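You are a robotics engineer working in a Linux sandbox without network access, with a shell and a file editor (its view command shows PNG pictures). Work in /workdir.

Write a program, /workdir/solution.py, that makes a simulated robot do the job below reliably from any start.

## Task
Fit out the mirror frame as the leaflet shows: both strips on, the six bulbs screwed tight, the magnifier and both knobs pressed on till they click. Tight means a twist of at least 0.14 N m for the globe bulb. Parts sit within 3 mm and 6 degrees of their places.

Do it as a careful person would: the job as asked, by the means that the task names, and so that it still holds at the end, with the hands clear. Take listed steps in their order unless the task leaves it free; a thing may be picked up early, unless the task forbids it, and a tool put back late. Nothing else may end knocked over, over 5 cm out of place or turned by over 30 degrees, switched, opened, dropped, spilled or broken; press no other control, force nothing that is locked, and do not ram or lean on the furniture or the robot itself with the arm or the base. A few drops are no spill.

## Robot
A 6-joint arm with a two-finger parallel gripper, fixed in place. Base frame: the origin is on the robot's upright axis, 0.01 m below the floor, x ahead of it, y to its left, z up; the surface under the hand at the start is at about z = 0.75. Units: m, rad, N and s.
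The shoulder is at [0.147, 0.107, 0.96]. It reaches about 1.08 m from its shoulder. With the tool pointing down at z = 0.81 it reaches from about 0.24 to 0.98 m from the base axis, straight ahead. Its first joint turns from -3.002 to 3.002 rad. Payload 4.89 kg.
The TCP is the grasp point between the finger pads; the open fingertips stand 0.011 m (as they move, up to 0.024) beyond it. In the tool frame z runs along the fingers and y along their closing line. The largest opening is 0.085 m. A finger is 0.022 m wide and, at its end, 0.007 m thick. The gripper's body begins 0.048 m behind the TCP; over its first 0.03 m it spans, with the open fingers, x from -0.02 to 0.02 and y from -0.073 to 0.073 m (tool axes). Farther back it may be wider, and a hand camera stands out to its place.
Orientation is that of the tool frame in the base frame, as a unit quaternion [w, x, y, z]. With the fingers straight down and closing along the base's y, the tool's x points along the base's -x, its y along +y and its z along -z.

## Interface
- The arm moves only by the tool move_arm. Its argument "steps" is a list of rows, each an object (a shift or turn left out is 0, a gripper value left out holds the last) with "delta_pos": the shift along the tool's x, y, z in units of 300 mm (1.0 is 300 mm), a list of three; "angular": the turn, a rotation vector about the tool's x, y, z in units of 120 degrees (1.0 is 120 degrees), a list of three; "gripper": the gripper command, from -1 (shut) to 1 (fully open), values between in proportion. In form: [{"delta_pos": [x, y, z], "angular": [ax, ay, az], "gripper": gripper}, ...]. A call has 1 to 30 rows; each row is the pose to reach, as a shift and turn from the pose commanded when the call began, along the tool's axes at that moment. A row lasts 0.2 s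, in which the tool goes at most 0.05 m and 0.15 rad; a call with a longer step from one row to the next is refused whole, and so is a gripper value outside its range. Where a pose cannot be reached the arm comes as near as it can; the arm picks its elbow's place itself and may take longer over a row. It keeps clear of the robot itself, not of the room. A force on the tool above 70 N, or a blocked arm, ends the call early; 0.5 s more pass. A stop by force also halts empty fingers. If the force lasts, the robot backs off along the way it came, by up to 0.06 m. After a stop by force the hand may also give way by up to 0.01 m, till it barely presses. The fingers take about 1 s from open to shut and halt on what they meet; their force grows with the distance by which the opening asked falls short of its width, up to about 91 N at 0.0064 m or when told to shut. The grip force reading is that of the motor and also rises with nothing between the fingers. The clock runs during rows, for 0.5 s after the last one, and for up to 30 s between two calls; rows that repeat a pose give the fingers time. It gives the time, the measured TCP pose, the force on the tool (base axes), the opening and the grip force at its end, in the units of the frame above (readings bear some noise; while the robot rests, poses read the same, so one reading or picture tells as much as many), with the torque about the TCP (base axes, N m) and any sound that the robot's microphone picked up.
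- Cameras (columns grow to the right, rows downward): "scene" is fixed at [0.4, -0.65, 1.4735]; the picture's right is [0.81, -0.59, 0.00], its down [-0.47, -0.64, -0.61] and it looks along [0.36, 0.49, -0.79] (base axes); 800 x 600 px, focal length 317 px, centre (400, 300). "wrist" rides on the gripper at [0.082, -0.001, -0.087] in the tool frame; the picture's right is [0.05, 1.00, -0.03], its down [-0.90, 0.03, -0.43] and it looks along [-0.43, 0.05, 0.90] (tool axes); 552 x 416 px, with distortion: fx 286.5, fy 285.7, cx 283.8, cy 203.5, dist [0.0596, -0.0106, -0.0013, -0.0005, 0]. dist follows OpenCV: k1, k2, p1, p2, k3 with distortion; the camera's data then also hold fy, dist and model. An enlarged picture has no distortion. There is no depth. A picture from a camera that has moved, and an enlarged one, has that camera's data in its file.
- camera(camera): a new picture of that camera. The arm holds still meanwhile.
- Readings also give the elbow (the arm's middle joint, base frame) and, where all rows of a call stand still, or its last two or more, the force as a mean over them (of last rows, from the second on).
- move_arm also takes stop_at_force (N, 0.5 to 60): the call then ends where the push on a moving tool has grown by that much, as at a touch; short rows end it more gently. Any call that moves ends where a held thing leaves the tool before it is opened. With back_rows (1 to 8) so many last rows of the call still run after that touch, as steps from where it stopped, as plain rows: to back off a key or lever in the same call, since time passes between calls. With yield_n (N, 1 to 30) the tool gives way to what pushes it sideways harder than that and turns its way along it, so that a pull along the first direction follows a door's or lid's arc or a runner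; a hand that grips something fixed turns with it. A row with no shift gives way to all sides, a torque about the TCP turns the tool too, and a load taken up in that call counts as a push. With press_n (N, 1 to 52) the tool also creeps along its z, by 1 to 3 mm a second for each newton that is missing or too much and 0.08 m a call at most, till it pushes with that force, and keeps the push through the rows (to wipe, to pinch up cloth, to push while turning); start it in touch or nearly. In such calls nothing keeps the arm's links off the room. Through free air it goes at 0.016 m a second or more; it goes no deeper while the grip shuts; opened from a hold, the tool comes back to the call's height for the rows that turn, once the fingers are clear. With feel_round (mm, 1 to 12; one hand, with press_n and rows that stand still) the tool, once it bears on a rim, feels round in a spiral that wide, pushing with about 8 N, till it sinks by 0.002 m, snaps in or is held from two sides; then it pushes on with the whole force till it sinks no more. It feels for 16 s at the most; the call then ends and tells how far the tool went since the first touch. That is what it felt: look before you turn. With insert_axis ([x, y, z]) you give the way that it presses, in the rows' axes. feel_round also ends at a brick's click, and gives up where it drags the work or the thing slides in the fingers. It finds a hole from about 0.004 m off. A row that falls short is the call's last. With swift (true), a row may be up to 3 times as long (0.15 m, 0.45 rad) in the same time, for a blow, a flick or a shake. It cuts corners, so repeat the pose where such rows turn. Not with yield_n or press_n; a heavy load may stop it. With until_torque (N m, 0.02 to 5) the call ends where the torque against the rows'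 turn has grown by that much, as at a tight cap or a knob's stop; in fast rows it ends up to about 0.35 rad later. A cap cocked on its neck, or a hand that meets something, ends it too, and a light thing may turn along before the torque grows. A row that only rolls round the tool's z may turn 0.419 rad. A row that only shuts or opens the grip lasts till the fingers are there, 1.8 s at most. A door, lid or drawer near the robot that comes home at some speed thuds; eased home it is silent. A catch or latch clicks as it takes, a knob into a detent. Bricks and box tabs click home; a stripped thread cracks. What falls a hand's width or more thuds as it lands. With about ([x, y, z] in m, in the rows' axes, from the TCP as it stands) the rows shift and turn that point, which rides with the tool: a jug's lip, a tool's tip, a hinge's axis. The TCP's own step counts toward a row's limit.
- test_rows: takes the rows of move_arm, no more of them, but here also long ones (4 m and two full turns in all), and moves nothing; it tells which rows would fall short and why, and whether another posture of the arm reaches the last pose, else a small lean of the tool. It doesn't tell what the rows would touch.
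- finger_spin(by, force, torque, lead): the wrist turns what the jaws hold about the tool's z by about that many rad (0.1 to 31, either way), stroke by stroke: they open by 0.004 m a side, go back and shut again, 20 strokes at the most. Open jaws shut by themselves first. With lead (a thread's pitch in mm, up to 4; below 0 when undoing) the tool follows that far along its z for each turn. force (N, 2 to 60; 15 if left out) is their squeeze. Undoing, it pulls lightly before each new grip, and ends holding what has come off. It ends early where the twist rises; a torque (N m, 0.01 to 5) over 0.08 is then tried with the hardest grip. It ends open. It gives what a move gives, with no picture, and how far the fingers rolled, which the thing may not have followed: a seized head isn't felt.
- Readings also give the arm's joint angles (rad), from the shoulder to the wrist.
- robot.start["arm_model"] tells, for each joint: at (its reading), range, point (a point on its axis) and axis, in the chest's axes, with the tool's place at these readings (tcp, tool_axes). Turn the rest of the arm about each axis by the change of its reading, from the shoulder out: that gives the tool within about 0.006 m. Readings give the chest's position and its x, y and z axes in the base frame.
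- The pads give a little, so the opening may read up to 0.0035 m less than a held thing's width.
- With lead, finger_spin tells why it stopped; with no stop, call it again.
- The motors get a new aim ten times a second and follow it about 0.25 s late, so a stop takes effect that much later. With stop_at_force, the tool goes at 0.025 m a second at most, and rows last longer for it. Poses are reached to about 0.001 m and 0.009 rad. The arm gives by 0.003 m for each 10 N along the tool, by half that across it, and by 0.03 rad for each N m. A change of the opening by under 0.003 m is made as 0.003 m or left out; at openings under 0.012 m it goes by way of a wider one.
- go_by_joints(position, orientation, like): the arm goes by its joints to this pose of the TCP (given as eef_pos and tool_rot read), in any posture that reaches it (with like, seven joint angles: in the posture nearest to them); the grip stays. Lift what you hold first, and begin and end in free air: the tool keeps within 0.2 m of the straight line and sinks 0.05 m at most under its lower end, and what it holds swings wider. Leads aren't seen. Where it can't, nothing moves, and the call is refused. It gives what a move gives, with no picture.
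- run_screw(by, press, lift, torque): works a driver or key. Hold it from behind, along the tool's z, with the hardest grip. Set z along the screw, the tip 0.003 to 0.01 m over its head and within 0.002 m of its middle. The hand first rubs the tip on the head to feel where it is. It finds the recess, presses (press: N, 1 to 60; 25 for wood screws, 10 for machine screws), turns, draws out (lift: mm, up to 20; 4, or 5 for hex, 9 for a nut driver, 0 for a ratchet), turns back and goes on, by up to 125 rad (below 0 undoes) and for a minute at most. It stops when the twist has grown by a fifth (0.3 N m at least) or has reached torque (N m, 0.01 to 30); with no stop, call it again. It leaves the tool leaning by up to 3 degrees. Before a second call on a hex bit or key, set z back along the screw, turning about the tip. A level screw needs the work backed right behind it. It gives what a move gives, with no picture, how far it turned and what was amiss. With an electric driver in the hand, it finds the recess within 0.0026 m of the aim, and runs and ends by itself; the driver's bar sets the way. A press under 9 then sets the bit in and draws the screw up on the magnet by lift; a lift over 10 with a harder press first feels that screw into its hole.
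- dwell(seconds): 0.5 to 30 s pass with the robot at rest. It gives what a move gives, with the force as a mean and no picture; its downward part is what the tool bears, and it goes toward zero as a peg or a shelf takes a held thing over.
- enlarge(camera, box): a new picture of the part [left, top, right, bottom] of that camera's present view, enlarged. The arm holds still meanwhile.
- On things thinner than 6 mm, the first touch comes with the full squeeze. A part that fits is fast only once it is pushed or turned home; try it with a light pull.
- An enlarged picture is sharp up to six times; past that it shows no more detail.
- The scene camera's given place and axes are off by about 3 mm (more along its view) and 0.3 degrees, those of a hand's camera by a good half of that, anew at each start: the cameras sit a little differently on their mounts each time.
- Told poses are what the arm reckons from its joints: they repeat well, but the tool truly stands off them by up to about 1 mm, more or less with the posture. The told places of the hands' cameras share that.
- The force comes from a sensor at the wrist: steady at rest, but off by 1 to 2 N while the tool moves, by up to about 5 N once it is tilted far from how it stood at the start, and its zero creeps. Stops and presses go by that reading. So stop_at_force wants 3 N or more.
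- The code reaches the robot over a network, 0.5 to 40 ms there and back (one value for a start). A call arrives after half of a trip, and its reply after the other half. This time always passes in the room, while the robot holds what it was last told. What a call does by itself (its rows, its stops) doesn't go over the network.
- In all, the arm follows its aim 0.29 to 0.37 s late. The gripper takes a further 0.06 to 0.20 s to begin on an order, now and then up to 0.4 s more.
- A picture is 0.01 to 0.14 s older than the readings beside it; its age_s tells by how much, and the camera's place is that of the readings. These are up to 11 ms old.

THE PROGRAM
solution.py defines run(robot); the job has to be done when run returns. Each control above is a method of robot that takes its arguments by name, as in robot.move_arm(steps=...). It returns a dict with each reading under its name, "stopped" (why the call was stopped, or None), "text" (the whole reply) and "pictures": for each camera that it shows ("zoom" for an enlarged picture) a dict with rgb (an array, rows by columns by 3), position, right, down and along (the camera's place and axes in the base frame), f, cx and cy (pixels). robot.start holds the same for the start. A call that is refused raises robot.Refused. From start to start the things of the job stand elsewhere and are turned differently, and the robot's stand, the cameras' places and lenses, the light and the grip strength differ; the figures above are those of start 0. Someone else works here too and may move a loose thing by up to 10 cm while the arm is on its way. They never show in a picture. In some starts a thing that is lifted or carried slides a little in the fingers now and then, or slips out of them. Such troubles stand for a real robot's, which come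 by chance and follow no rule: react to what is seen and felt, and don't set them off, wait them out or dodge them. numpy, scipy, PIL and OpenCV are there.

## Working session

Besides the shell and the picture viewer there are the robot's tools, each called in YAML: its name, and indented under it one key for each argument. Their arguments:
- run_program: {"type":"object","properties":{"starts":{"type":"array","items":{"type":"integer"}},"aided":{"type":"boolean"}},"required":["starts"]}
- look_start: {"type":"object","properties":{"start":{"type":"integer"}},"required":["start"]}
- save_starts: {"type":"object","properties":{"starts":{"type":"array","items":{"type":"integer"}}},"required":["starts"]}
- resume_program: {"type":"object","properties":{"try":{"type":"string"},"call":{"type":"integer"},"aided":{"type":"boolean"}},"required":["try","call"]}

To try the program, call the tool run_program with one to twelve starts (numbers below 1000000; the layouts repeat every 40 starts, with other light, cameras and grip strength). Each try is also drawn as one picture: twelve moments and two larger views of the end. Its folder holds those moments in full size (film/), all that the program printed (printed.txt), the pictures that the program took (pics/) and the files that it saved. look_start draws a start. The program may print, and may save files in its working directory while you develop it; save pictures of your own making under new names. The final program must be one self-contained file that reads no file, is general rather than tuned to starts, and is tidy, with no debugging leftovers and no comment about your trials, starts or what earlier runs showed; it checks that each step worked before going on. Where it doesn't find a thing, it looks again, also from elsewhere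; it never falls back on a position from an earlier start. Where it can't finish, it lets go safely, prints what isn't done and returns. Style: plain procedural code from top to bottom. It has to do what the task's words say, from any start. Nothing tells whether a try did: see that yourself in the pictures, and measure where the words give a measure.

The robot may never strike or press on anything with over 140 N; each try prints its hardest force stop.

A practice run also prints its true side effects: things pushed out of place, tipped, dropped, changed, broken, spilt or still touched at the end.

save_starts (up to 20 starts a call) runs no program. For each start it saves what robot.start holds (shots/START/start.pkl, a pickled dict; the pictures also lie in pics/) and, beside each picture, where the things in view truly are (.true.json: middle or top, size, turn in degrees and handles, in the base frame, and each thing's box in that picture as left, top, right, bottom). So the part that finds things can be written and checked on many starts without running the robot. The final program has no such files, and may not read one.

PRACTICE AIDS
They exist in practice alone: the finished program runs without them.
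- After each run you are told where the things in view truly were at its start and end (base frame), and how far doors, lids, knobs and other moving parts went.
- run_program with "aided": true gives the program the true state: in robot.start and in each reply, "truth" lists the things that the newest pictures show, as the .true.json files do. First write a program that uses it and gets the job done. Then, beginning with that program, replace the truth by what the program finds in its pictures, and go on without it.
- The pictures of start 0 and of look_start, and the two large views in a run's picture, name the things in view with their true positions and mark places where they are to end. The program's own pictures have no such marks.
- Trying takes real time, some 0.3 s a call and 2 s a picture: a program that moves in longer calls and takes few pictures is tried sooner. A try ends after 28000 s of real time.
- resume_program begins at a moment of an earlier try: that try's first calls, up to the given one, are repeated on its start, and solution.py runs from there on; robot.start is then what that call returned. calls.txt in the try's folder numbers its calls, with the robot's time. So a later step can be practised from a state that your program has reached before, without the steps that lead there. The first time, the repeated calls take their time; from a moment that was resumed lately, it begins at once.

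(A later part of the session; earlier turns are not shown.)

```bash
cd /workdir && ls -la . src dev runs && cat src/a_shapes.py
```

```text
.:
total 52
drwxr-xr-x  9 agent agent 4096 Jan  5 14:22 .
drwxr-xr-x 22 root  root  4096 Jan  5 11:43 ..
drwxr-xr-x  2 agent agent 4096 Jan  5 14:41 dev
drwxr-xr-x  2 agent agent 4096 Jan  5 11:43 pics
drwxr-xr-x 28 agent agent 4096 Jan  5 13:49 runs
drwxr-xr-x 21 agent agent 4096 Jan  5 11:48 shots
-rw-r--r--  1 agent agent 8646 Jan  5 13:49 solution.py
drwxr-xr-x  2 agent agent 4096 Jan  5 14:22 src
drwxr-xr-x  3 agent agent 4096 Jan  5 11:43 start0
drwxr-xr-x  2 agent agent 4096 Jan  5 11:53 view

dev:
total 588
drwxr-xr-x 2 agent agent  4096 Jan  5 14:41 .
drwxr-xr-x 9 agent agent  4096 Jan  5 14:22 ..
-rw-r--r-- 1 agent agent  3679 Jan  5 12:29 base.py
-rw-r--r-- 1 agent agent    40 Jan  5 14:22 build.sh
-rw-r--r-- 1 agent agent 24634 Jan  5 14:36 cand0.pkl
-rw-r--r-- 1 agent agent 24893 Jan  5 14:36 cand1.pkl
-rw-r--r-- 1 agent agent 24352 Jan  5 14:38 cand10.pkl
-rw-r--r-- 1 agent agent 23781 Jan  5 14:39 cand11.pkl
-rw-r--r-- 1 agent agent 25182 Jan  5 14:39 cand12.pkl
-rw-r--r-- 1 agent agent 24366 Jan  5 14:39 cand13.pkl
-rw-r--r-- 1 agent agent 24910 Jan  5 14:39 cand14.pkl
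-rw-r--r-- 1 agent agent 25182 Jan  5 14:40 cand15.pkl
-rw-r--r-- 1 agent agent 24913 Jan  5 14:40 cand16.pkl
-rw-r--r-- 1 agent agent 24631 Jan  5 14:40 cand17.pkl
-rw-r--r-- 1 agent agent 24910 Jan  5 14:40 cand18.pkl
-rw-r--r-- 1 agent agent 24621 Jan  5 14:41 cand19.pkl
-rw-r--r-- 1 agent agent 25182 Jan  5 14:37 cand2.pkl
-rw-r--r-- 1 agent agent 21814 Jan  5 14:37 cand3.pkl
-rw-r--r-- 1 agent agent 25185 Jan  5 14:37 cand4.pkl
-rw-r--r-- 1 agent agent 24083 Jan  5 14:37 cand5.pkl
-rw-r--r-- 1 agent agent 24339 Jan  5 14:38 cand7.pkl
-rw-r--r-- 1 agent agent 24910 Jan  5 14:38 cand8.pkl
-rw-r--r-- 1 agent agent 25998 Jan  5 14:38 cand9.pkl
-rw-r--r-- 1 agent agent   523 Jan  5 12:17 data.py
-rw-r--r-- 1 agent agent  1127 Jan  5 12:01 e1.py
-rw-r--r-- 1 agent agent   563 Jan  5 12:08 e2.py
-rw-r--r-- 1 agent agent  1575 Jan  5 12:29 e3.py
-rw-r--r-- 1 agent agent  3192 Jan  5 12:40 e4.py
-rw-r--r-- 1 agent agent   515 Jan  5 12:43 e5.py
-rw-r--r-- 1 agent agent   991 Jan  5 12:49 e6.py
-rw-r--r-- 1 agent agent  1041 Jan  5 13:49 e7.py
-rw-r--r-- 1 agent agent  1307 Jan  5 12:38 g1.py
-rw-r--r-- 1 agent agent  3956 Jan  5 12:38 g2.py
-rw-r--r-- 1 agent agent   133 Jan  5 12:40 mk.sh
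-rw-r--r-- 1 agent agent   843 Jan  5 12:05 mont.py
-rw-r--r-- 1 agent agent  2829 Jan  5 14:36 t1.py
-rw-r--r-- 1 agent agent   677 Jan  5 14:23 t2.py
-rw-r--r-- 1 agent agent  3924 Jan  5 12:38 vis.py
-rw-r--r-- 1 agent agent   308 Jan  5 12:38 x0.pkl

runs:
total 112
drwxr-xr-x 28 agent agent 4096 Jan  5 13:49 .
drwxr-xr-x  9 agent agent 4096 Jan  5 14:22 ..
drwxr-xr-x  4 agent agent 4096 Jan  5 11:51 002_start0
drwxr-xr-x  4 agent agent 4096 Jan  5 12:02 003_start0
drwxr-xr-x  4 agent agent 4096 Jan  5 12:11 004_start0
drwxr-xr-x  4 agent agent 4096 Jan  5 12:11 004_start1
drwxr-xr-x  4 agent agent 4096 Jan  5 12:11 004_start10
drwxr-xr-x  4 agent agent 4096 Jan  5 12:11 004_start11
drwxr-xr-x  4 agent agent 4096 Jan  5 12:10 004_start12
drwxr-xr-x  4 agent agent 4096 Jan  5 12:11 004_start2
drwxr-xr-x  4 agent agent 4096 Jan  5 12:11 004_start3
drwxr-xr-x  4 agent agent 4096 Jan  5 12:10 004_start4
drwxr-xr-x  4 agent agent 4096 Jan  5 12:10 004_start5
drwxr-xr-x  4 agent agent 4096 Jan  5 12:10 004_start7
drwxr-xr-x  4 agent agent 4096 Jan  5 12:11 004_start8
drwxr-xr-x  4 agent agent 4096 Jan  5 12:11 004_start9
drwxr-xr-x  4 agent agent 4096 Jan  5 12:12 005_start13
drwxr-xr-x  4 agent agent 4096 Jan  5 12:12 005_start14
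drwxr-xr-x  4 agent agent 4096 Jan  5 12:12 005_start15
drwxr-xr-x  4 agent agent 4096 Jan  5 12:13 005_start16
drwxr-xr-x  4 agent agent 4096 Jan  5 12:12 005_start17
drwxr-xr-x  4 agent agent 4096 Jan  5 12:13 005_start18
drwxr-xr-x  4 agent agent 4096 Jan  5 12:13 005_start19
drwxr-xr-x  4 agent agent 4096 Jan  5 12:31 006_start0
drwxr-xr-x  4 agent agent 4096 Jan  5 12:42 007_start0
drwxr-xr-x  4 agent agent 4096 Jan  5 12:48 008_start0
drwxr-xr-x  4 agent agent 4096 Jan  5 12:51 009_start0
drwxr-xr-x  4 agent agent 4096 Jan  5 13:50 010_start0

src:
total 32
drwxr-xr-x 2 agent agent  4096 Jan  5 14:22 .
drwxr-xr-x 9 agent agent  4096 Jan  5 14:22 ..
-rw-r--r-- 1 agent agent  7586 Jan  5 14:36 a_shapes.py
-rw-r--r-- 1 agent agent 15063 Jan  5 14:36 b_vision.py
"""Fit out the mirror frame in the leaflet's order: strips, magnifier, knobs, bulbs.

Every thing is a dict with its kind, its place c, its axes R (z is up once it is fitted) and
its scale s. Things are found by matching their edges in several pictures of the hand camera.
Lengths are in metres, and the sizes of the kit are given for a scale of 1.
"""
import itertools

import cv2
import numpy as np
from scipy.spatial.transform import Rotation

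UP = np.array([0.0, 0.0, 1.0])
DOWN = np.diag([-1.0, 1.0, -1.0])  # the tool's axes with the fingers straight down

# The frame's origin is the middle of its top face; so are those of a strip and of a board's plate.
FRAME_THICKNESS = 0.025
COLLAR_HEIGHT = 0.012
SOCKETS = np.array([[x, y, 0.0106] for x in (-0.12, 0.12) for y in (-0.078, 0.0, 0.078)])
STRIP_THICKNESS = 0.0105
STRIP_HOLES = np.array([[0.0, y, 0.0] for y in (-0.078, 0.0, 0.078)])
PLATE_THICKNESS = 0.006
BOARD_HOLES = np.array([[0.072, y, 0.019] for y in (-0.08, 0.0, 0.08)])
# The leaflet's origin is the middle of its foot; its top edge lies this far back and up.
LEAFLET_TOP = np.array([0.0, 0.123, 0.263])
# A bulb's origin is the middle of its globe; knobs and the magnifier have theirs at half height.
GLOBE = 0.0225
BULB_LENGTH = 0.0525  # from the middle of the globe to the tip of the cap
HALF_HEIGHT = 0.0085
WIDTH = {"strip": 0.042, "magnifier": 0.052, "knob": 0.026, "bulb": 2 * GLOBE}
COUNT = {"strip": 2, "magnifier": 1, "knob": 2, "bulb": 6, "board": 2}

# Rims of the round parts: radius, height, and the (outward, upward) normals of the two faces.
RIMS = {
    "knob": [(0.0115, 0.0085, (0, 1), (0.7, 0.7)), (0.013, 0.007, (0.7, 0.7), (1, 0)),
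             (0.013, -0.0085, (1, 0), (0, -1))],
    "magnifier": [(0.023, 0.0085, (0, 1), (0, 1)), (0.026, 0.0077, (0.7, 0.7), (1, 0)),
                  (0.026, -0.0077, (1, 0), (0, -1))],
    "bulb": [(0.0102, -0.036, (0.94, -0.35), (0, -1))],
}
# Points of their smooth flanks: radius, height, and the outward and upward parts of the normal.
FLANKS = {
    "knob": [(0.013, z, 1, 0) for z in (-0.005, 0.0, 0.004)],
    "magnifier": [(0.026, z, 1, 0) for z in (-0.004, 0.004)],
    "bulb": [(0.0102 + 0.372 * h, h - 0.036, 0.937, -0.349) for h in np.linspace(0.001, 0.021, 7)]
    + [(0.0068, z, 1, 0) for z in (-0.040, -0.043, -0.046)],
}
# The ring by which each kind is first noticed: its radius, its blur, and its heights over the table.
RINGS = {"strip": (0.0126, 0.001, np.arange(0.008, 0.046, 0.004)),
         "magnifier": (0.0255, 0.0018, np.arange(0.014, 0.052, 0.004)),
         "knob": (0.0128, 0.0018, np.arange(0.010, 0.052, 0.004)),
         "bulb": (0.0235, 0.002, np.arange(0.020, 0.092, 0.006)),
         "board": (0.0073, 0.001, np.array([0.025]))}
# Pale and yellow, as weights of a picture's brightness, warmth and redness.
HUES = {"bulb": (0.0, -1.0, 0.0), "magnifier": (0.0, -1.0, 0.0), "knob": (0.0, 1.0, -1.5)}


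class Trouble(Exception):
    """A step did not work."""


# ---------------------------------------------------------------- geometry

def unit(v):
    return v / (np.linalg.norm(v, axis=-1, keepdims=True) + 1e-12)


def turn(vector):
    return Rotation.from_rotvec(vector).as_matrix()


def turn_z(angle):
    return turn(np.multiply.outer(angle, UP))


def turn_of(matrix):
    return Rotation.from_matrix(matrix).as_rotvec()


def tilt_of(thing):
    return np.arccos(np.clip(thing["R"][2, 2], -1, 1))


def distance(a, b):
    return np.linalg.norm(np.subtract(a, b), axis=-1)


def spot(thing, point):
    """A point of a thing in the base frame."""
    return thing["c"] + thing["s"] * np.asarray(point) @ thing["R"].T


def circle_edge(centre, radius, count=16):
    """Rows of a point, its tangent and the side from which it is seen."""
    angle = (np.arange(count) + 0.5) * 2 * np.pi / count
    out = np.stack([np.cos(angle), np.sin(angle), 0 * angle], 1)
    return np.hstack([centre + radius * out, np.cross(UP, out), 0 * out + UP])


def polygon_edge(corners, counts, far_side_only=False):
    """The same for a polygon that runs anticlockwise."""
    rows = []
    for a, b, count in zip(np.array(corners), np.roll(corners, -1, 0), itertools.cycle(counts)):
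        points = a + np.outer((np.arange(count) + 0.5) / count, b - a)
        tangent = 0 * points + unit(b - a)
        rows.append(np.hstack([points, tangent, np.cross(UP, tangent) if far_side_only else 0 * points + UP]))
    return np.vstack(rows)


def rectangle(x0, x1, y0, y1, z):
    return [[x0, y0, z], [x1, y0, z], [x1, y1, z], [x0, y1, z]]


FLAT_EDGES = {
    "frame": np.vstack([circle_edge(c, 0.0071) for c in SOCKETS]
                       + [polygon_edge(rectangle(-0.0898, 0.0898, -0.0518, 0.1147, 0.0008), [20]),
                          polygon_edge(rectangle(-0.15, 0.15, -0.125, 0.125, 0.0), [20], True)]),
    "strip": np.vstack([circle_edge(c, 0.0126) for c in STRIP_HOLES]
                       + [polygon_edge(rectangle(-0.021, 0.021, -0.112, 0.112, 0.0), [5, 18])]),
    "board": np.vstack([circle_edge(c, 0.0073, 10) for c in BOARD_HOLES]
                       + [polygon_edge(rectangle(0.055, 0.089, -0.12, 0.12, 0.019), [3, 14]),
                          polygon_edge(rectangle(-0.105, 0.105, -0.13, 0.13, 0.0), [12])]),
    "leaflet": polygon_edge(np.add(rectangle(-0.21, 0.21, 0, 0, 0), np.outer([0, 0, 1, 1], LEAFLET_TOP)), [16, 10]),
}


def behind_ball(points, eye, height, radius):
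    """Which points a ball on the z axis hides from the eye."""
    offset = points - height * UP
    along = (offset * unit(points - eye)).sum(-1)
    return (along > 0.002) & ((offset ** 2).sum(-1) - along ** 2 < radius ** 2)


def globe_outline(eye):
    ray, ratio = unit(eye), GLOBE / np.linalg.norm(eye, axis=-1, keepdims=True)
    across = unit(np.cross(ray, [0.6, 0.0, -0.8]))
    angle = np.arange(32)[:, None] * np.pi / 16
    radial = np.cos(angle) * across + np.sin(angle) * np.cross(ray, across)
    points = GLOBE * (ratio * ray + np.sqrt(1 - ratio ** 2) * radial)
    return points, np.cross(ray, radial), points[..., 2] > -0.011


def outline(kind, eye):
    """Edge points, tangents and visibility in a thing's own axes, for each place of the eye."""
    eye = eye[:, None]
    if kind == "globe":
        return globe_outline(eye)
    if kind in FLAT_EDGES:
        points, tangents, side = np.split(FLAT_EDGES[kind][None], 3, axis=2)
        return points, tangents, ((eye - points) * side).sum(-1) > 0
    pieces = [globe_outline(eye)] if kind == "bulb" else []
    for radius, height, *normals in RIMS[kind]:
        points, tangents, _ = np.split(circle_edge(height * UP, radius, 12 if kind == "bulb" else 20), 3, axis=1)
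        faces = [out * np.cross(tangents, UP) + up * UP for out, up in normals]
        seen = np.maximum(*[((eye - points) * face).sum(-1) for face in faces]) > 0
        pieces.append((points + 0 * eye, tangents + 0 * eye, seen))
    radius, height, out, up = np.array(FLANKS[kind]).T[..., None]
    level = eye * [1, 1, 0]
    cosine = (radius - up * (eye[..., 2:] - height) / out) / (np.linalg.norm(level, axis=-1, keepdims=True) + 1e-9)
    for sign in (-1, 1):
        radial = unit(cosine * level + sign * np.sqrt(np.maximum(1 - cosine ** 2, 0)) * np.cross(UP, level))
        pieces.append((radius * radial + height * UP, out * UP - up * radial, (abs(cosine) < 0.8)[..., 0]))
    points, tangents, seen = (np.concatenate(piece, axis=1) for piece in zip(*pieces))
    if kind == "bulb":
        seen &= ~behind_ball(points, eye, 0.0, GLOBE) & ~behind_ball(points, eye, -0.026, 0.0125)
    return points, tangents, seen
```

```bash
cd /workdir && cat src/b_vision.py && cat dev/t1.py && cat dev/data.py dev/build.sh dev/mk.sh
```

```text
# ---------------------------------------------------------------- pictures

def tones(rgb):
    """Brightness, warmth (red over blue) and redness (red over green), all as logarithms."""
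    log = np.log(cv2.GaussianBlur(rgb.astype(np.float32), (0, 0), 0.8) + 12)
    colour = np.dstack([2 * (log[..., 0] - log[..., 2]), 3 * (log[..., 0] - log[..., 1])])
    return np.dstack([log.mean(2), cv2.GaussianBlur(colour, (0, 0), 0.9)])


def edge_field(image):
    """Cosine and sine of twice the direction across each edge, fading where there is no edge."""
    dx, dy = (cv2.Sobel(image, cv2.CV_32F, *order, scale=1 / 8) for order in ((1, 0), (0, 1)))
    strength = (dx * dx + dy * dy).sum(2) + 0.035 ** 2
    return np.dstack([(dx * dx - dy * dy).sum(2) / strength, 2 * (dx * dy).sum(2) / strength])


def make_view(picture, span):
    """Prepare an undistorted picture of things about span away."""
    view = {"image": tones(picture["rgb"]), "eye": np.array(picture["position"], float), "f": picture["f"],
            "axes": np.array([picture["right"], picture["down"], picture["along"]], float).T,
            "centre": np.array([picture["cx"], picture["cy"]]) - 0.5, "pixel": span / picture["f"]}
    view["clear"] = np.pad(np.ones(np.subtract(view["image"].shape[:2], 6), np.float32), 3)
    view["shrink"] = min(1.0, view["pixel"] / 0.0008)
    small = cv2.resize(view["image"], None, fx=view["shrink"], fy=view["shrink"], interpolation=cv2.INTER_AREA)
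    view["small"], view["usual"] = small, np.median(small[::4, ::4], axis=(0, 1))
    view["edges"] = cv2.GaussianBlur(edge_field(small), (0, 0), 1.0)
    return view


def project(view, points):
    """Pixels and depths of points of the base frame."""
    q = (points - view["eye"]) @ view["axes"]
    depth = np.maximum(q[..., 2:], 1e-3)
    return view["f"] * q[..., :2] / depth + view["centre"], depth[..., 0]


def sample(view, layer, pixels):
    """Values of one of a view's layers at a list or grid of pixels."""
    if layer in ("small", "edges"):
        pixels = (pixels + 0.5) * view["shrink"] - 0.5
    grid = np.clip(pixels, -9, 9999).reshape(-1, pixels.shape[-2], 2).astype(np.float32)
    border = cv2.BORDER_CONSTANT if layer == "clear" else cv2.BORDER_REPLICATE
    values = cv2.remap(view[layer], grid, None, cv2.INTER_LINEAR, borderMode=border)
    return values.reshape(pixels.shape[:-1] + view[layer].shape[2:])


def views_of(views, point, radius=0.03, most=6):
    """The views that show the surroundings of a point best, one for each place of the camera."""
    around = point + radius * np.array([[0, 0, 0], [1, 0, 0], [-1, 0, 0], [0, 1, 0], [0, -1, 0]])
    worth = [sample(v, "clear", project(v, around)[0]).mean() ** 3 * v["f"] / distance(v["eye"], point) ** 3
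             for v in views]
    chosen = []
    for i in np.argsort(worth)[::-1]:
        if worth[i] > 0.05 * max(worth) and all(distance(views[i]["eye"], v["eye"]) > 0.01 for v in chosen):
            chosen.append(views[i])
    return chosen[:most]


def level_grid(centre, half, height, step):
    """A grid of points on a level plane; rows go along y and columns along x."""
    x, y = (np.arange(c - h, c + h, step) for c, h in zip(centre, half))
    return np.dstack([*np.meshgrid(x, y), np.full((len(y), len(x)), height)])


# ---------------------------------------------------------------- matching edges

def match(kind, places, axes, scales, views):
    """How well the edges of each of many poses agree with the views, from 0 to 1."""
    scales = np.broadcast_to(scales, len(places))[:, None]
    total, count = np.zeros(len(places)), np.full(len(places), 20.0)
    for view in views:
        points, tangents, seen = outline(kind, np.einsum("kji,kj->ki", axes, view["eye"] - places) / scales)
        to_camera = axes.transpose(0, 2, 1) @ view["axes"]
        q = scales[..., None] * (points @ to_camera) + ((places - view["eye"]) @ view["axes"])[:, None]
        t = tangents @ to_camera
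        pixels = view["f"] * q[..., :2] / np.maximum(q[..., 2:], 1e-3) + view["centre"]
        dx, dy = (t[..., i] * q[..., 2] - q[..., i] * t[..., 2] for i in (0, 1))
        field, weight = sample(view, "edges", pixels), sample(view, "clear", pixels) * seen
        agree = (field[..., 0] * (dy * dy - dx * dx) - 2 * field[..., 1] * dx * dy) / (dx * dx + dy * dy + 1e-12)
        total += (agree * weight).sum(1)
        count += weight.sum(1)
    return total / count


def best_pose(kind, places, axes, scale, views, shift, swing):
    """Take the best of many poses and improve them by ever smaller random steps."""
    random = np.random.default_rng(0)
    scores = match(kind, places, axes, scale, views)
    for size in (1.0, 0.7, 0.45, 0.25):
        best = np.argsort(-scores)[np.arange(160) % int(16 * size)]
        step = size * random.normal(size=(2, len(best), 3)) * (np.arange(len(best)) >= 4)[:, None]
        places, axes = places[best] + step[0] * shift, turn(step[1] * swing) @ axes[best]
        scores = match(kind, places, axes, scale, views)
    best = scores.argmax()
    return {"kind": kind, "c": places[best], "R": axes[best], "s": scale, "score": scores[best]}


def edges_of(thing, view):
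    """A thing's edge points, tangents and visibility in the base frame."""
    eye = (view["eye"] - thing["c"]) @ thing["R"] / thing["s"]
    points, tangents, seen = outline(thing["kind"], eye[None])
    return spot(thing, points[0]), tangents[0] @ thing["R"].T, seen[0]


def nearest_edges(view, points, tangents, seen, reach):
    """For each edge point: the picture's edge near it, the normal, a weight, and a pixel's size."""
    pixels, depth = project(view, points)
    normals = unit(project(view, points + 1e-4 * tangents)[0] - pixels)[:, ::-1] * [1, -1]
    size = depth / view["f"]
    seen = seen & (sample(view, "clear", pixels) > 0.99)
    reach = np.clip(reach / size, 1.5, 50)[:, None]
    most = int(reach[seen].max(initial=1)) + 3
    steps = np.arange(-most, most + 1)
    profile = sample(view, "image", pixels[:, None] + steps[:, None] * normals[:, None])
    slope, steps = np.linalg.norm(profile[:, 2:] - profile[:, :-2], axis=2), steps[2:-2]
    before, here, after = slope[:, :-2], slope[:, 1:-1], slope[:, 2:]
    peak = (here >= before) & (here > after) & (abs(steps) <= reach + 0.5)
    pick = np.arange(len(points)), (peak * here / (here + 0.15) * np.exp(-0.7 * (steps / reach) ** 2)).argmax(1)
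    before, here, after, peak = before[pick], here[pick], after[pick], peak[pick]
    offset = steps[pick[1]] + peak * 0.5 * (before - after) / np.minimum(before - 2 * here + after, -1e-6)
    weight = seen * peak * here ** 2 / (here ** 2 + 0.06 ** 2)
    return pixels + offset[:, None] * normals, normals * size[:, None], weight, size, seen


def fit(model, slack, views, reaches):
    """Adjust the numbers of model(numbers, view), from zero on, till its edges lie on the views'.

    Gives the numbers and the share of the edge points that the views bear out.
    """
    slack = np.asarray(slack, float)
    numbers, share = np.zeros(len(slack)), 0.0
    for reach in reaches if views else ():
        found = [nearest_edges(view, *model(numbers, view), reach) for view in views]
        targets, normals, weight, size, seen = (np.concatenate(column) for column in zip(*found))
        trials = numbers + np.vstack([0 * numbers, 1e-6 * np.eye(len(slack))])
        pixels = np.array([np.concatenate([project(v, model(x, v)[0])[0] for v in views]) for x in trials])
        misses = ((pixels - targets) * normals).sum(2)
        miss, slopes = misses[0], (misses[1:] - misses[0]).T / 1e-6
        noise, step = np.hypot(0.0002, 0.5 * size), 0 * numbers
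        for _ in range(6):
            trust = weight / (2 * noise * (1 + ((miss + slopes @ step) / np.maximum(noise, reach / 3)) ** 2)) ** 2
            step = -np.linalg.solve(slopes.T @ (slopes * trust[:, None]) + np.diag(slack ** -2),
                                    slopes.T @ (trust * miss) + numbers / slack ** 2)
        numbers = numbers + step
        share = (weight * np.exp(-0.5 * ((miss + slopes @ step) / (2 * noise)) ** 2)).sum() / (seen.sum() + 5)
    return numbers, share


def shifted(thing, numbers):
    return dict(thing, c=thing["c"] + numbers[:3], R=turn(numbers[3:6]) @ thing["R"])


def refine(thing, views, slack=(0.005, 0.005, 0.005, 0.2, 0.2, 0.2), reaches=(0.002, 0.0012, 0.0007, 0.0007)):
    """A thing with its pose fitted to the views."""
    numbers, share = fit(lambda x, view: edges_of(shifted(thing, x), view), slack, views, reaches)
    return dict(shifted(thing, numbers), share=share)


# ---------------------------------------------------------------- finding things

def ring_seeds(views, centre, half, heights, radius, spread, most, hue=(0, 0, 0)):
    """Points at which several views agree on a ring of about that radius, with more of a hue inside."""
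    step, reach = 0.00125, int((radius + 3 * spread) / 0.00125) + 1
    grid = level_grid(centre, half, np.mean(heights), step)
    x, y = np.meshgrid(*[np.arange(-reach, reach + 1) * step] * 2)
    ring = np.exp(-0.5 * ((np.hypot(x, y) - radius) / spread) ** 2)
    kernels = [(ring / ring.sum() * wave(2 * np.arctan2(y, x))).astype(np.float32) for wave in (np.cos, np.sin)]
    inside = np.hypot(x, y) < radius
    disc = (inside / inside.sum() - ~inside / (~inside).sum()).astype(np.float32)
    votes = np.zeros((len(heights),) + grid.shape[:2] + (2,), np.float32)
    for view in views:
        pixels = project(view, grid)[0]
        weight = sample(view, "clear", pixels) * unit(view["eye"] - grid)[..., 2].astype(np.float32) ** 6
        from_above = sample(view, "small", pixels)
        field = edge_field(from_above)
        vote = sum(cv2.filter2D(field[..., i], -1, kernels[i]) for i in (0, 1))
        vote += 0.5 * np.tanh(3 * cv2.filter2D(from_above @ np.float32(hue), -1, disc))
        layers, foot = np.dstack([vote * weight, weight]), (view["eye"] - grid[0, 0])[:2] / step
        for total, height in zip(votes, heights):
            k = (view["eye"][2] - height) / (view["eye"][2] - grid[0, 0, 2])
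            total += cv2.warpAffine(layers, np.column_stack([k * np.eye(2), (1 - k) * foot]), grid.shape[1::-1])
    votes = votes[..., 0] / (votes[..., 1] + 0.5)
    best, level, seeds = votes.max(0), votes.argmax(0), []
    for _ in range(most):
        row, column = np.unravel_index(best.argmax(), best.shape)
        seeds.append([*grid[row, column, :2], heights[level[row, column]]])
        cv2.circle(best, (int(column), int(row)), int(radius / step), -1.0, -1)
    return np.array(seeds)


def find_frame(views, centre, half):
    """The frame, from pairs of rings that could be two of its sockets."""
    seeds = ring_seeds(views, centre, half, np.arange(0.745, 0.82, 0.004), 0.0071, 0.001, 24)
    poses = []
    for (a, b), (m, n) in itertools.product(itertools.combinations(seeds, 2), itertools.permutations(SOCKETS, 2)):
        scale = distance(a, b) / distance(m, n)
        if 0.88 < scale < 1.12 and distance(m, n) > 0.1 and abs(a[2] - b[2]) < 0.009:
            axes = turn_z(np.arctan2(*(b - a)[1::-1]) - np.arctan2(*(n - m)[1::-1]))
            poses.append(((a + b - scale * axes @ (m + n)) / 2, axes, scale))
    if not poses:
        return None
    place, axes, scale = poses[match("frame", *map(np.array, zip(*poses)), views).argmax()]
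    frame = {"kind": "frame", "c": place, "R": axes, "s": scale}
    numbers, share = fit(lambda x, view: edges_of(dict(shifted(frame, x), s=scale + x[6]), view),
                         [0.01, 0.01, 0.01, 1e-5, 1e-5, 0.05, 0.03], views, (0.004, 0.003, 0.002, 0.002))
    return dict(shifted(frame, numbers), s=scale + numbers[6], share=share) if share > 0.6 else None


def find_leaflet(views, world):
    """The leaflet, which stands behind the frame and faces the robot."""
    x, y, yaw = np.random.default_rng(0).uniform([0.12, -0.3, -0.6], [0.36, 0.3, 0.6], (12000, 3)).T
    foot = np.append(world["frame"]["c"][:2], world["table"])
    views = views_of(views, foot + [0.26, 0.0, 0.05], 0.12)
    leaflet = best_pose("leaflet", foot + np.stack([x, y, 0 * x], 1), turn_z(yaw - np.pi / 2), 1.0, views,
                        [0.003, 0.008, 0.0], [0.0, 0.0, 0.015])
    return leaflet


def first_poses(kind, seed, scale, views):
    """Poses in which a thing of that kind would show a ring at the seed."""
    random = np.random.default_rng(0)
    if kind in ("strip", "board"):
        axes = turn_z(np.arange(0, np.pi if kind == "strip" else 2 * np.pi, 0.03))
        holes = STRIP_HOLES if kind == "strip" else BOARD_HOLES
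        return np.concatenate([seed - scale * axes @ hole for hole in holes]), np.concatenate([axes] * 3)
    if kind == "bulb":
        places = seed + random.normal(size=(600, 3)) * [0.003, 0.003, 0.008]
        globe = best_pose("globe", places, turn_z(np.zeros(600)), scale, views, [0.001, 0.001, 0.002], 0.0)
        tilts, headings = np.meshgrid([0, 0.2, 0.95, 1.1, 1.24, 1.38, 1.52, 1.66, 1.8, 1.95], np.arange(60) * np.pi / 30)
        return np.tile(globe["c"], (600, 1)), turn_z(headings.ravel()) @ turn(np.outer(tilts, [1, 0, 0]))
    tilts = random.choice([0, 0.2, 0.4, 1.57, 1.57] if kind == "knob" else [0, 0, 0.2, 0.2, 0.45, 0.7], 900)
    axes = turn_z(random.uniform(0, 2 * np.pi, 900)) @ turn(np.outer(tilts, [1, 0, 0]))
    return seed - 0.003 * UP + random.normal(size=(900, 3)) * [0.0015, 0.0015, 0.004], axes


def tint_of(thing, views):
    """How much more of its kind's hue a thing has than the views have on the whole."""
    inner = thing["c"] + 0.28 * WIDTH[thing["kind"]] * circle_edge(0, 1.0, 12)[:, :3]
    tints = [np.median(sample(v, "small", project(v, inner)[0]), axis=0) - v["usual"] for v in views]
    return np.percentile(np.dot(tints, HUES[thing["kind"]]), 60)


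def candidates(kind, views, world, centre, half, most):
    """Fitted poses of one kind in a region, the likeliest first."""
    scale, (radius, spread, heights) = world["frame"]["s"], RINGS[kind]
    seeds = list(ring_seeds(views, centre, half, world["table"] + scale * heights, scale * radius, spread, most,
                            HUES.get(kind, (0, 0, 0))))
    shift, swing, slack = [0.0015, 0.0015, 0.003], [0.15] * 3, [0.005] * 3 + [0.2] * 3
    if kind == "strip":
        swing = [0.08, 0.08, 0.015]
    if kind == "board":
        seeds += [np.append(t["c"][:2], seeds[0][2]) for t in world["loose"] if t["kind"] == "bulb" and tilt_of(t) < 0.3]
        shift, swing, slack = [0.001, 0.001, 0.0], [0.0, 0.0, 0.01], [0.003, 0.003, 0.001, 1e-5, 1e-5, 0.03]
    found = []
    for seed in seeds:
        near = views_of(views, seed, 0.08 if kind in FLAT_EDGES else 0.03)
        if len(near) > 1:
            thing = best_pose(kind, *first_poses(kind, seed, scale, near), scale, near, shift, swing)
            if thing["score"] > 0.15:
                thing = refine(thing, near, slack)
                found.append(dict(thing, tint=tint_of(thing, near) if kind in HUES else 0.0))
    return sorted(found, key=lambda thing: -thing["share"] - 0.4 * min(thing["tint"], 0.8))


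import sys,time,pickle; sys.path[:0]=['/workdir/dev','/workdir']
import data
exec(open('/workdir/src/a_shapes.py').read()+open('/workdir/src/b_vision.py').read())
cv2.setNumThreads(1)
np.set_printoptions(precision=3, suppress=True, linewidth=170)
NAME={'strip':'socket strip','magnifier':'magnifier','knob':'dimmer knob','bulb':'globe bulb','board':'bulb board','frame':'mirror frame','leaflet':'mirror leaflet'}
def load(s):
    P=data.survey(s); V=[]
    for p in P:
        if 'dist' in p:
            f=p['f']; K=np.array([[f,0,p['cx']-.5],[0,p['fy'],p['cy']-.5],[0,0,1]]); K2=K.copy(); K2[0,0]=K2[1,1]=f*1.07
            p=dict(p,rgb=cv2.undistort(p['rgb'],K,np.array(p['dist']),None,K2),f=f*1.07)
        v=make_view(p,0.45); v['rgb']=p['rgb']
        h,w=v['clear'].shape; X,Y=np.meshgrid(np.arange(w),np.arange(h))
        ray=np.dstack([(X-v['centre'][0])/v['f'],(Y-v['centre'][1])/v['f'],1+0*X])@v['axes'].T@p['R']
        v['clear'][(ray[...,0]/ray[...,2]<-0.62)&(abs(ray[...,1]/ray[...,2])>0.33)|(ray[...,0]/ray[...,2]<-1.4)]=0
        V.append(v)
    return V,data.truth(s,P)
def centre(t):
    return spot(t,{'strip':[0,0,-.00525],'bulb':[0,0,-.015],'board':[0,0,.0065],'frame':[0,0,-.0065],'leaflet':[0,.0965,.1325]}.get(t['kind'],[0,0,0]))
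def err(t,T):
    c=[q for q in T if q['name']==NAME[t['kind']]]
    if not c: return np.ones(3)*9,None
    q=min(c,key=lambda q:distance(q['centre'],centre(t))); return centre(t)-q['centre'],q
def one(s):
    V,T=load(s); t0=time.time(); out=[]
    f=find_frame(V,[0.63,0.17],[0.33,0.4]); e0=err(f,T)[0]
    out.append(f"{s}: fr {f['share']*100:.0f}")
    world={'frame':f,'table':f['c'][2]-.025*f['s'],'loose':[]}
    l=find_leaflet(V,world); out[-1]+=f" lf {l['score']*100:.0f}({min(999,distance(err(l,T)[0],e0)*1000):.0f})"
    res={'world':world,'leaflet':l,'e0':e0}
    for kind,most in(('strip',16),('bulb',16),('magnifier',10),('knob',30),('board',16)):
        t0=time.time(); C=candidates(kind,V,world,f['c'][:2]+[-.03,0],[.3,.58],most)
        for t in C: e,q=err(t,T); t['e']=np.linalg.norm(e-e0); t['dt']=np.degrees(tilt_of(t))-(q['tilt'] if q else 0)
        if kind=='bulb': world['loose']+=C[:6]
        res[kind]=C; K=[]
        for t in C:
            if all(distance(t['c'],k['c'])>.02 for k in K): K.append(t)
        out.append(f"| {kind[:2]} "+' '.join((('' if t['e']<.012 else 'X')+f"{t['share']*100:.0f}"+(f"/{t['tint']*10:.0f}" if kind in HUES else '')+(f"({t['e']*1000:.0f},{t['dt']:.0f})" if t['e']<.012 and (t['e']>.0035 or abs(t['dt'])>6) else '')) for t in K[:COUNT[kind]+1]))
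    pickle.dump(res,open(f'/workdir/dev/cand{s}.pkl','wb'))
    return ' '.join(out)
if __name__=='__main__':
    from multiprocessing import Pool
    with Pool(2) as p:
        for o in p.imap(one,[int(a) for a in sys.argv[1:]] or data.STARTS): print(o,flush=True)
import pickle, json, glob, numpy as np
STARTS=[s for s in range(20) if s!=6]
def survey(s): return pickle.load(open(glob.glob(f'/workdir/runs/00[45]_start{s}/pics.pkl')[0],'rb'))
def truth(s, P=None):
    th=list((P or survey(s))[0]['all'])
    for c in ['scene','wrist']: th+=json.load(open(f'/workdir/shots/{s}/pics/000_{c}.true.json'))['things']
    out=[]
    for t in th:
        if not any(o['name']==t['name'] and np.linalg.norm(np.subtract(o['centre'],t['centre']))<0.02 for o in out): out.append(t)
    return out
cd /workdir; cat src/*.py > solution.py
cd /workdir; (sed 's/def project(/def bproject(/; s/= project(wrist/= bproject(wrist/' dev/base.py; cat dev/vis.py $1) > solution.py
```

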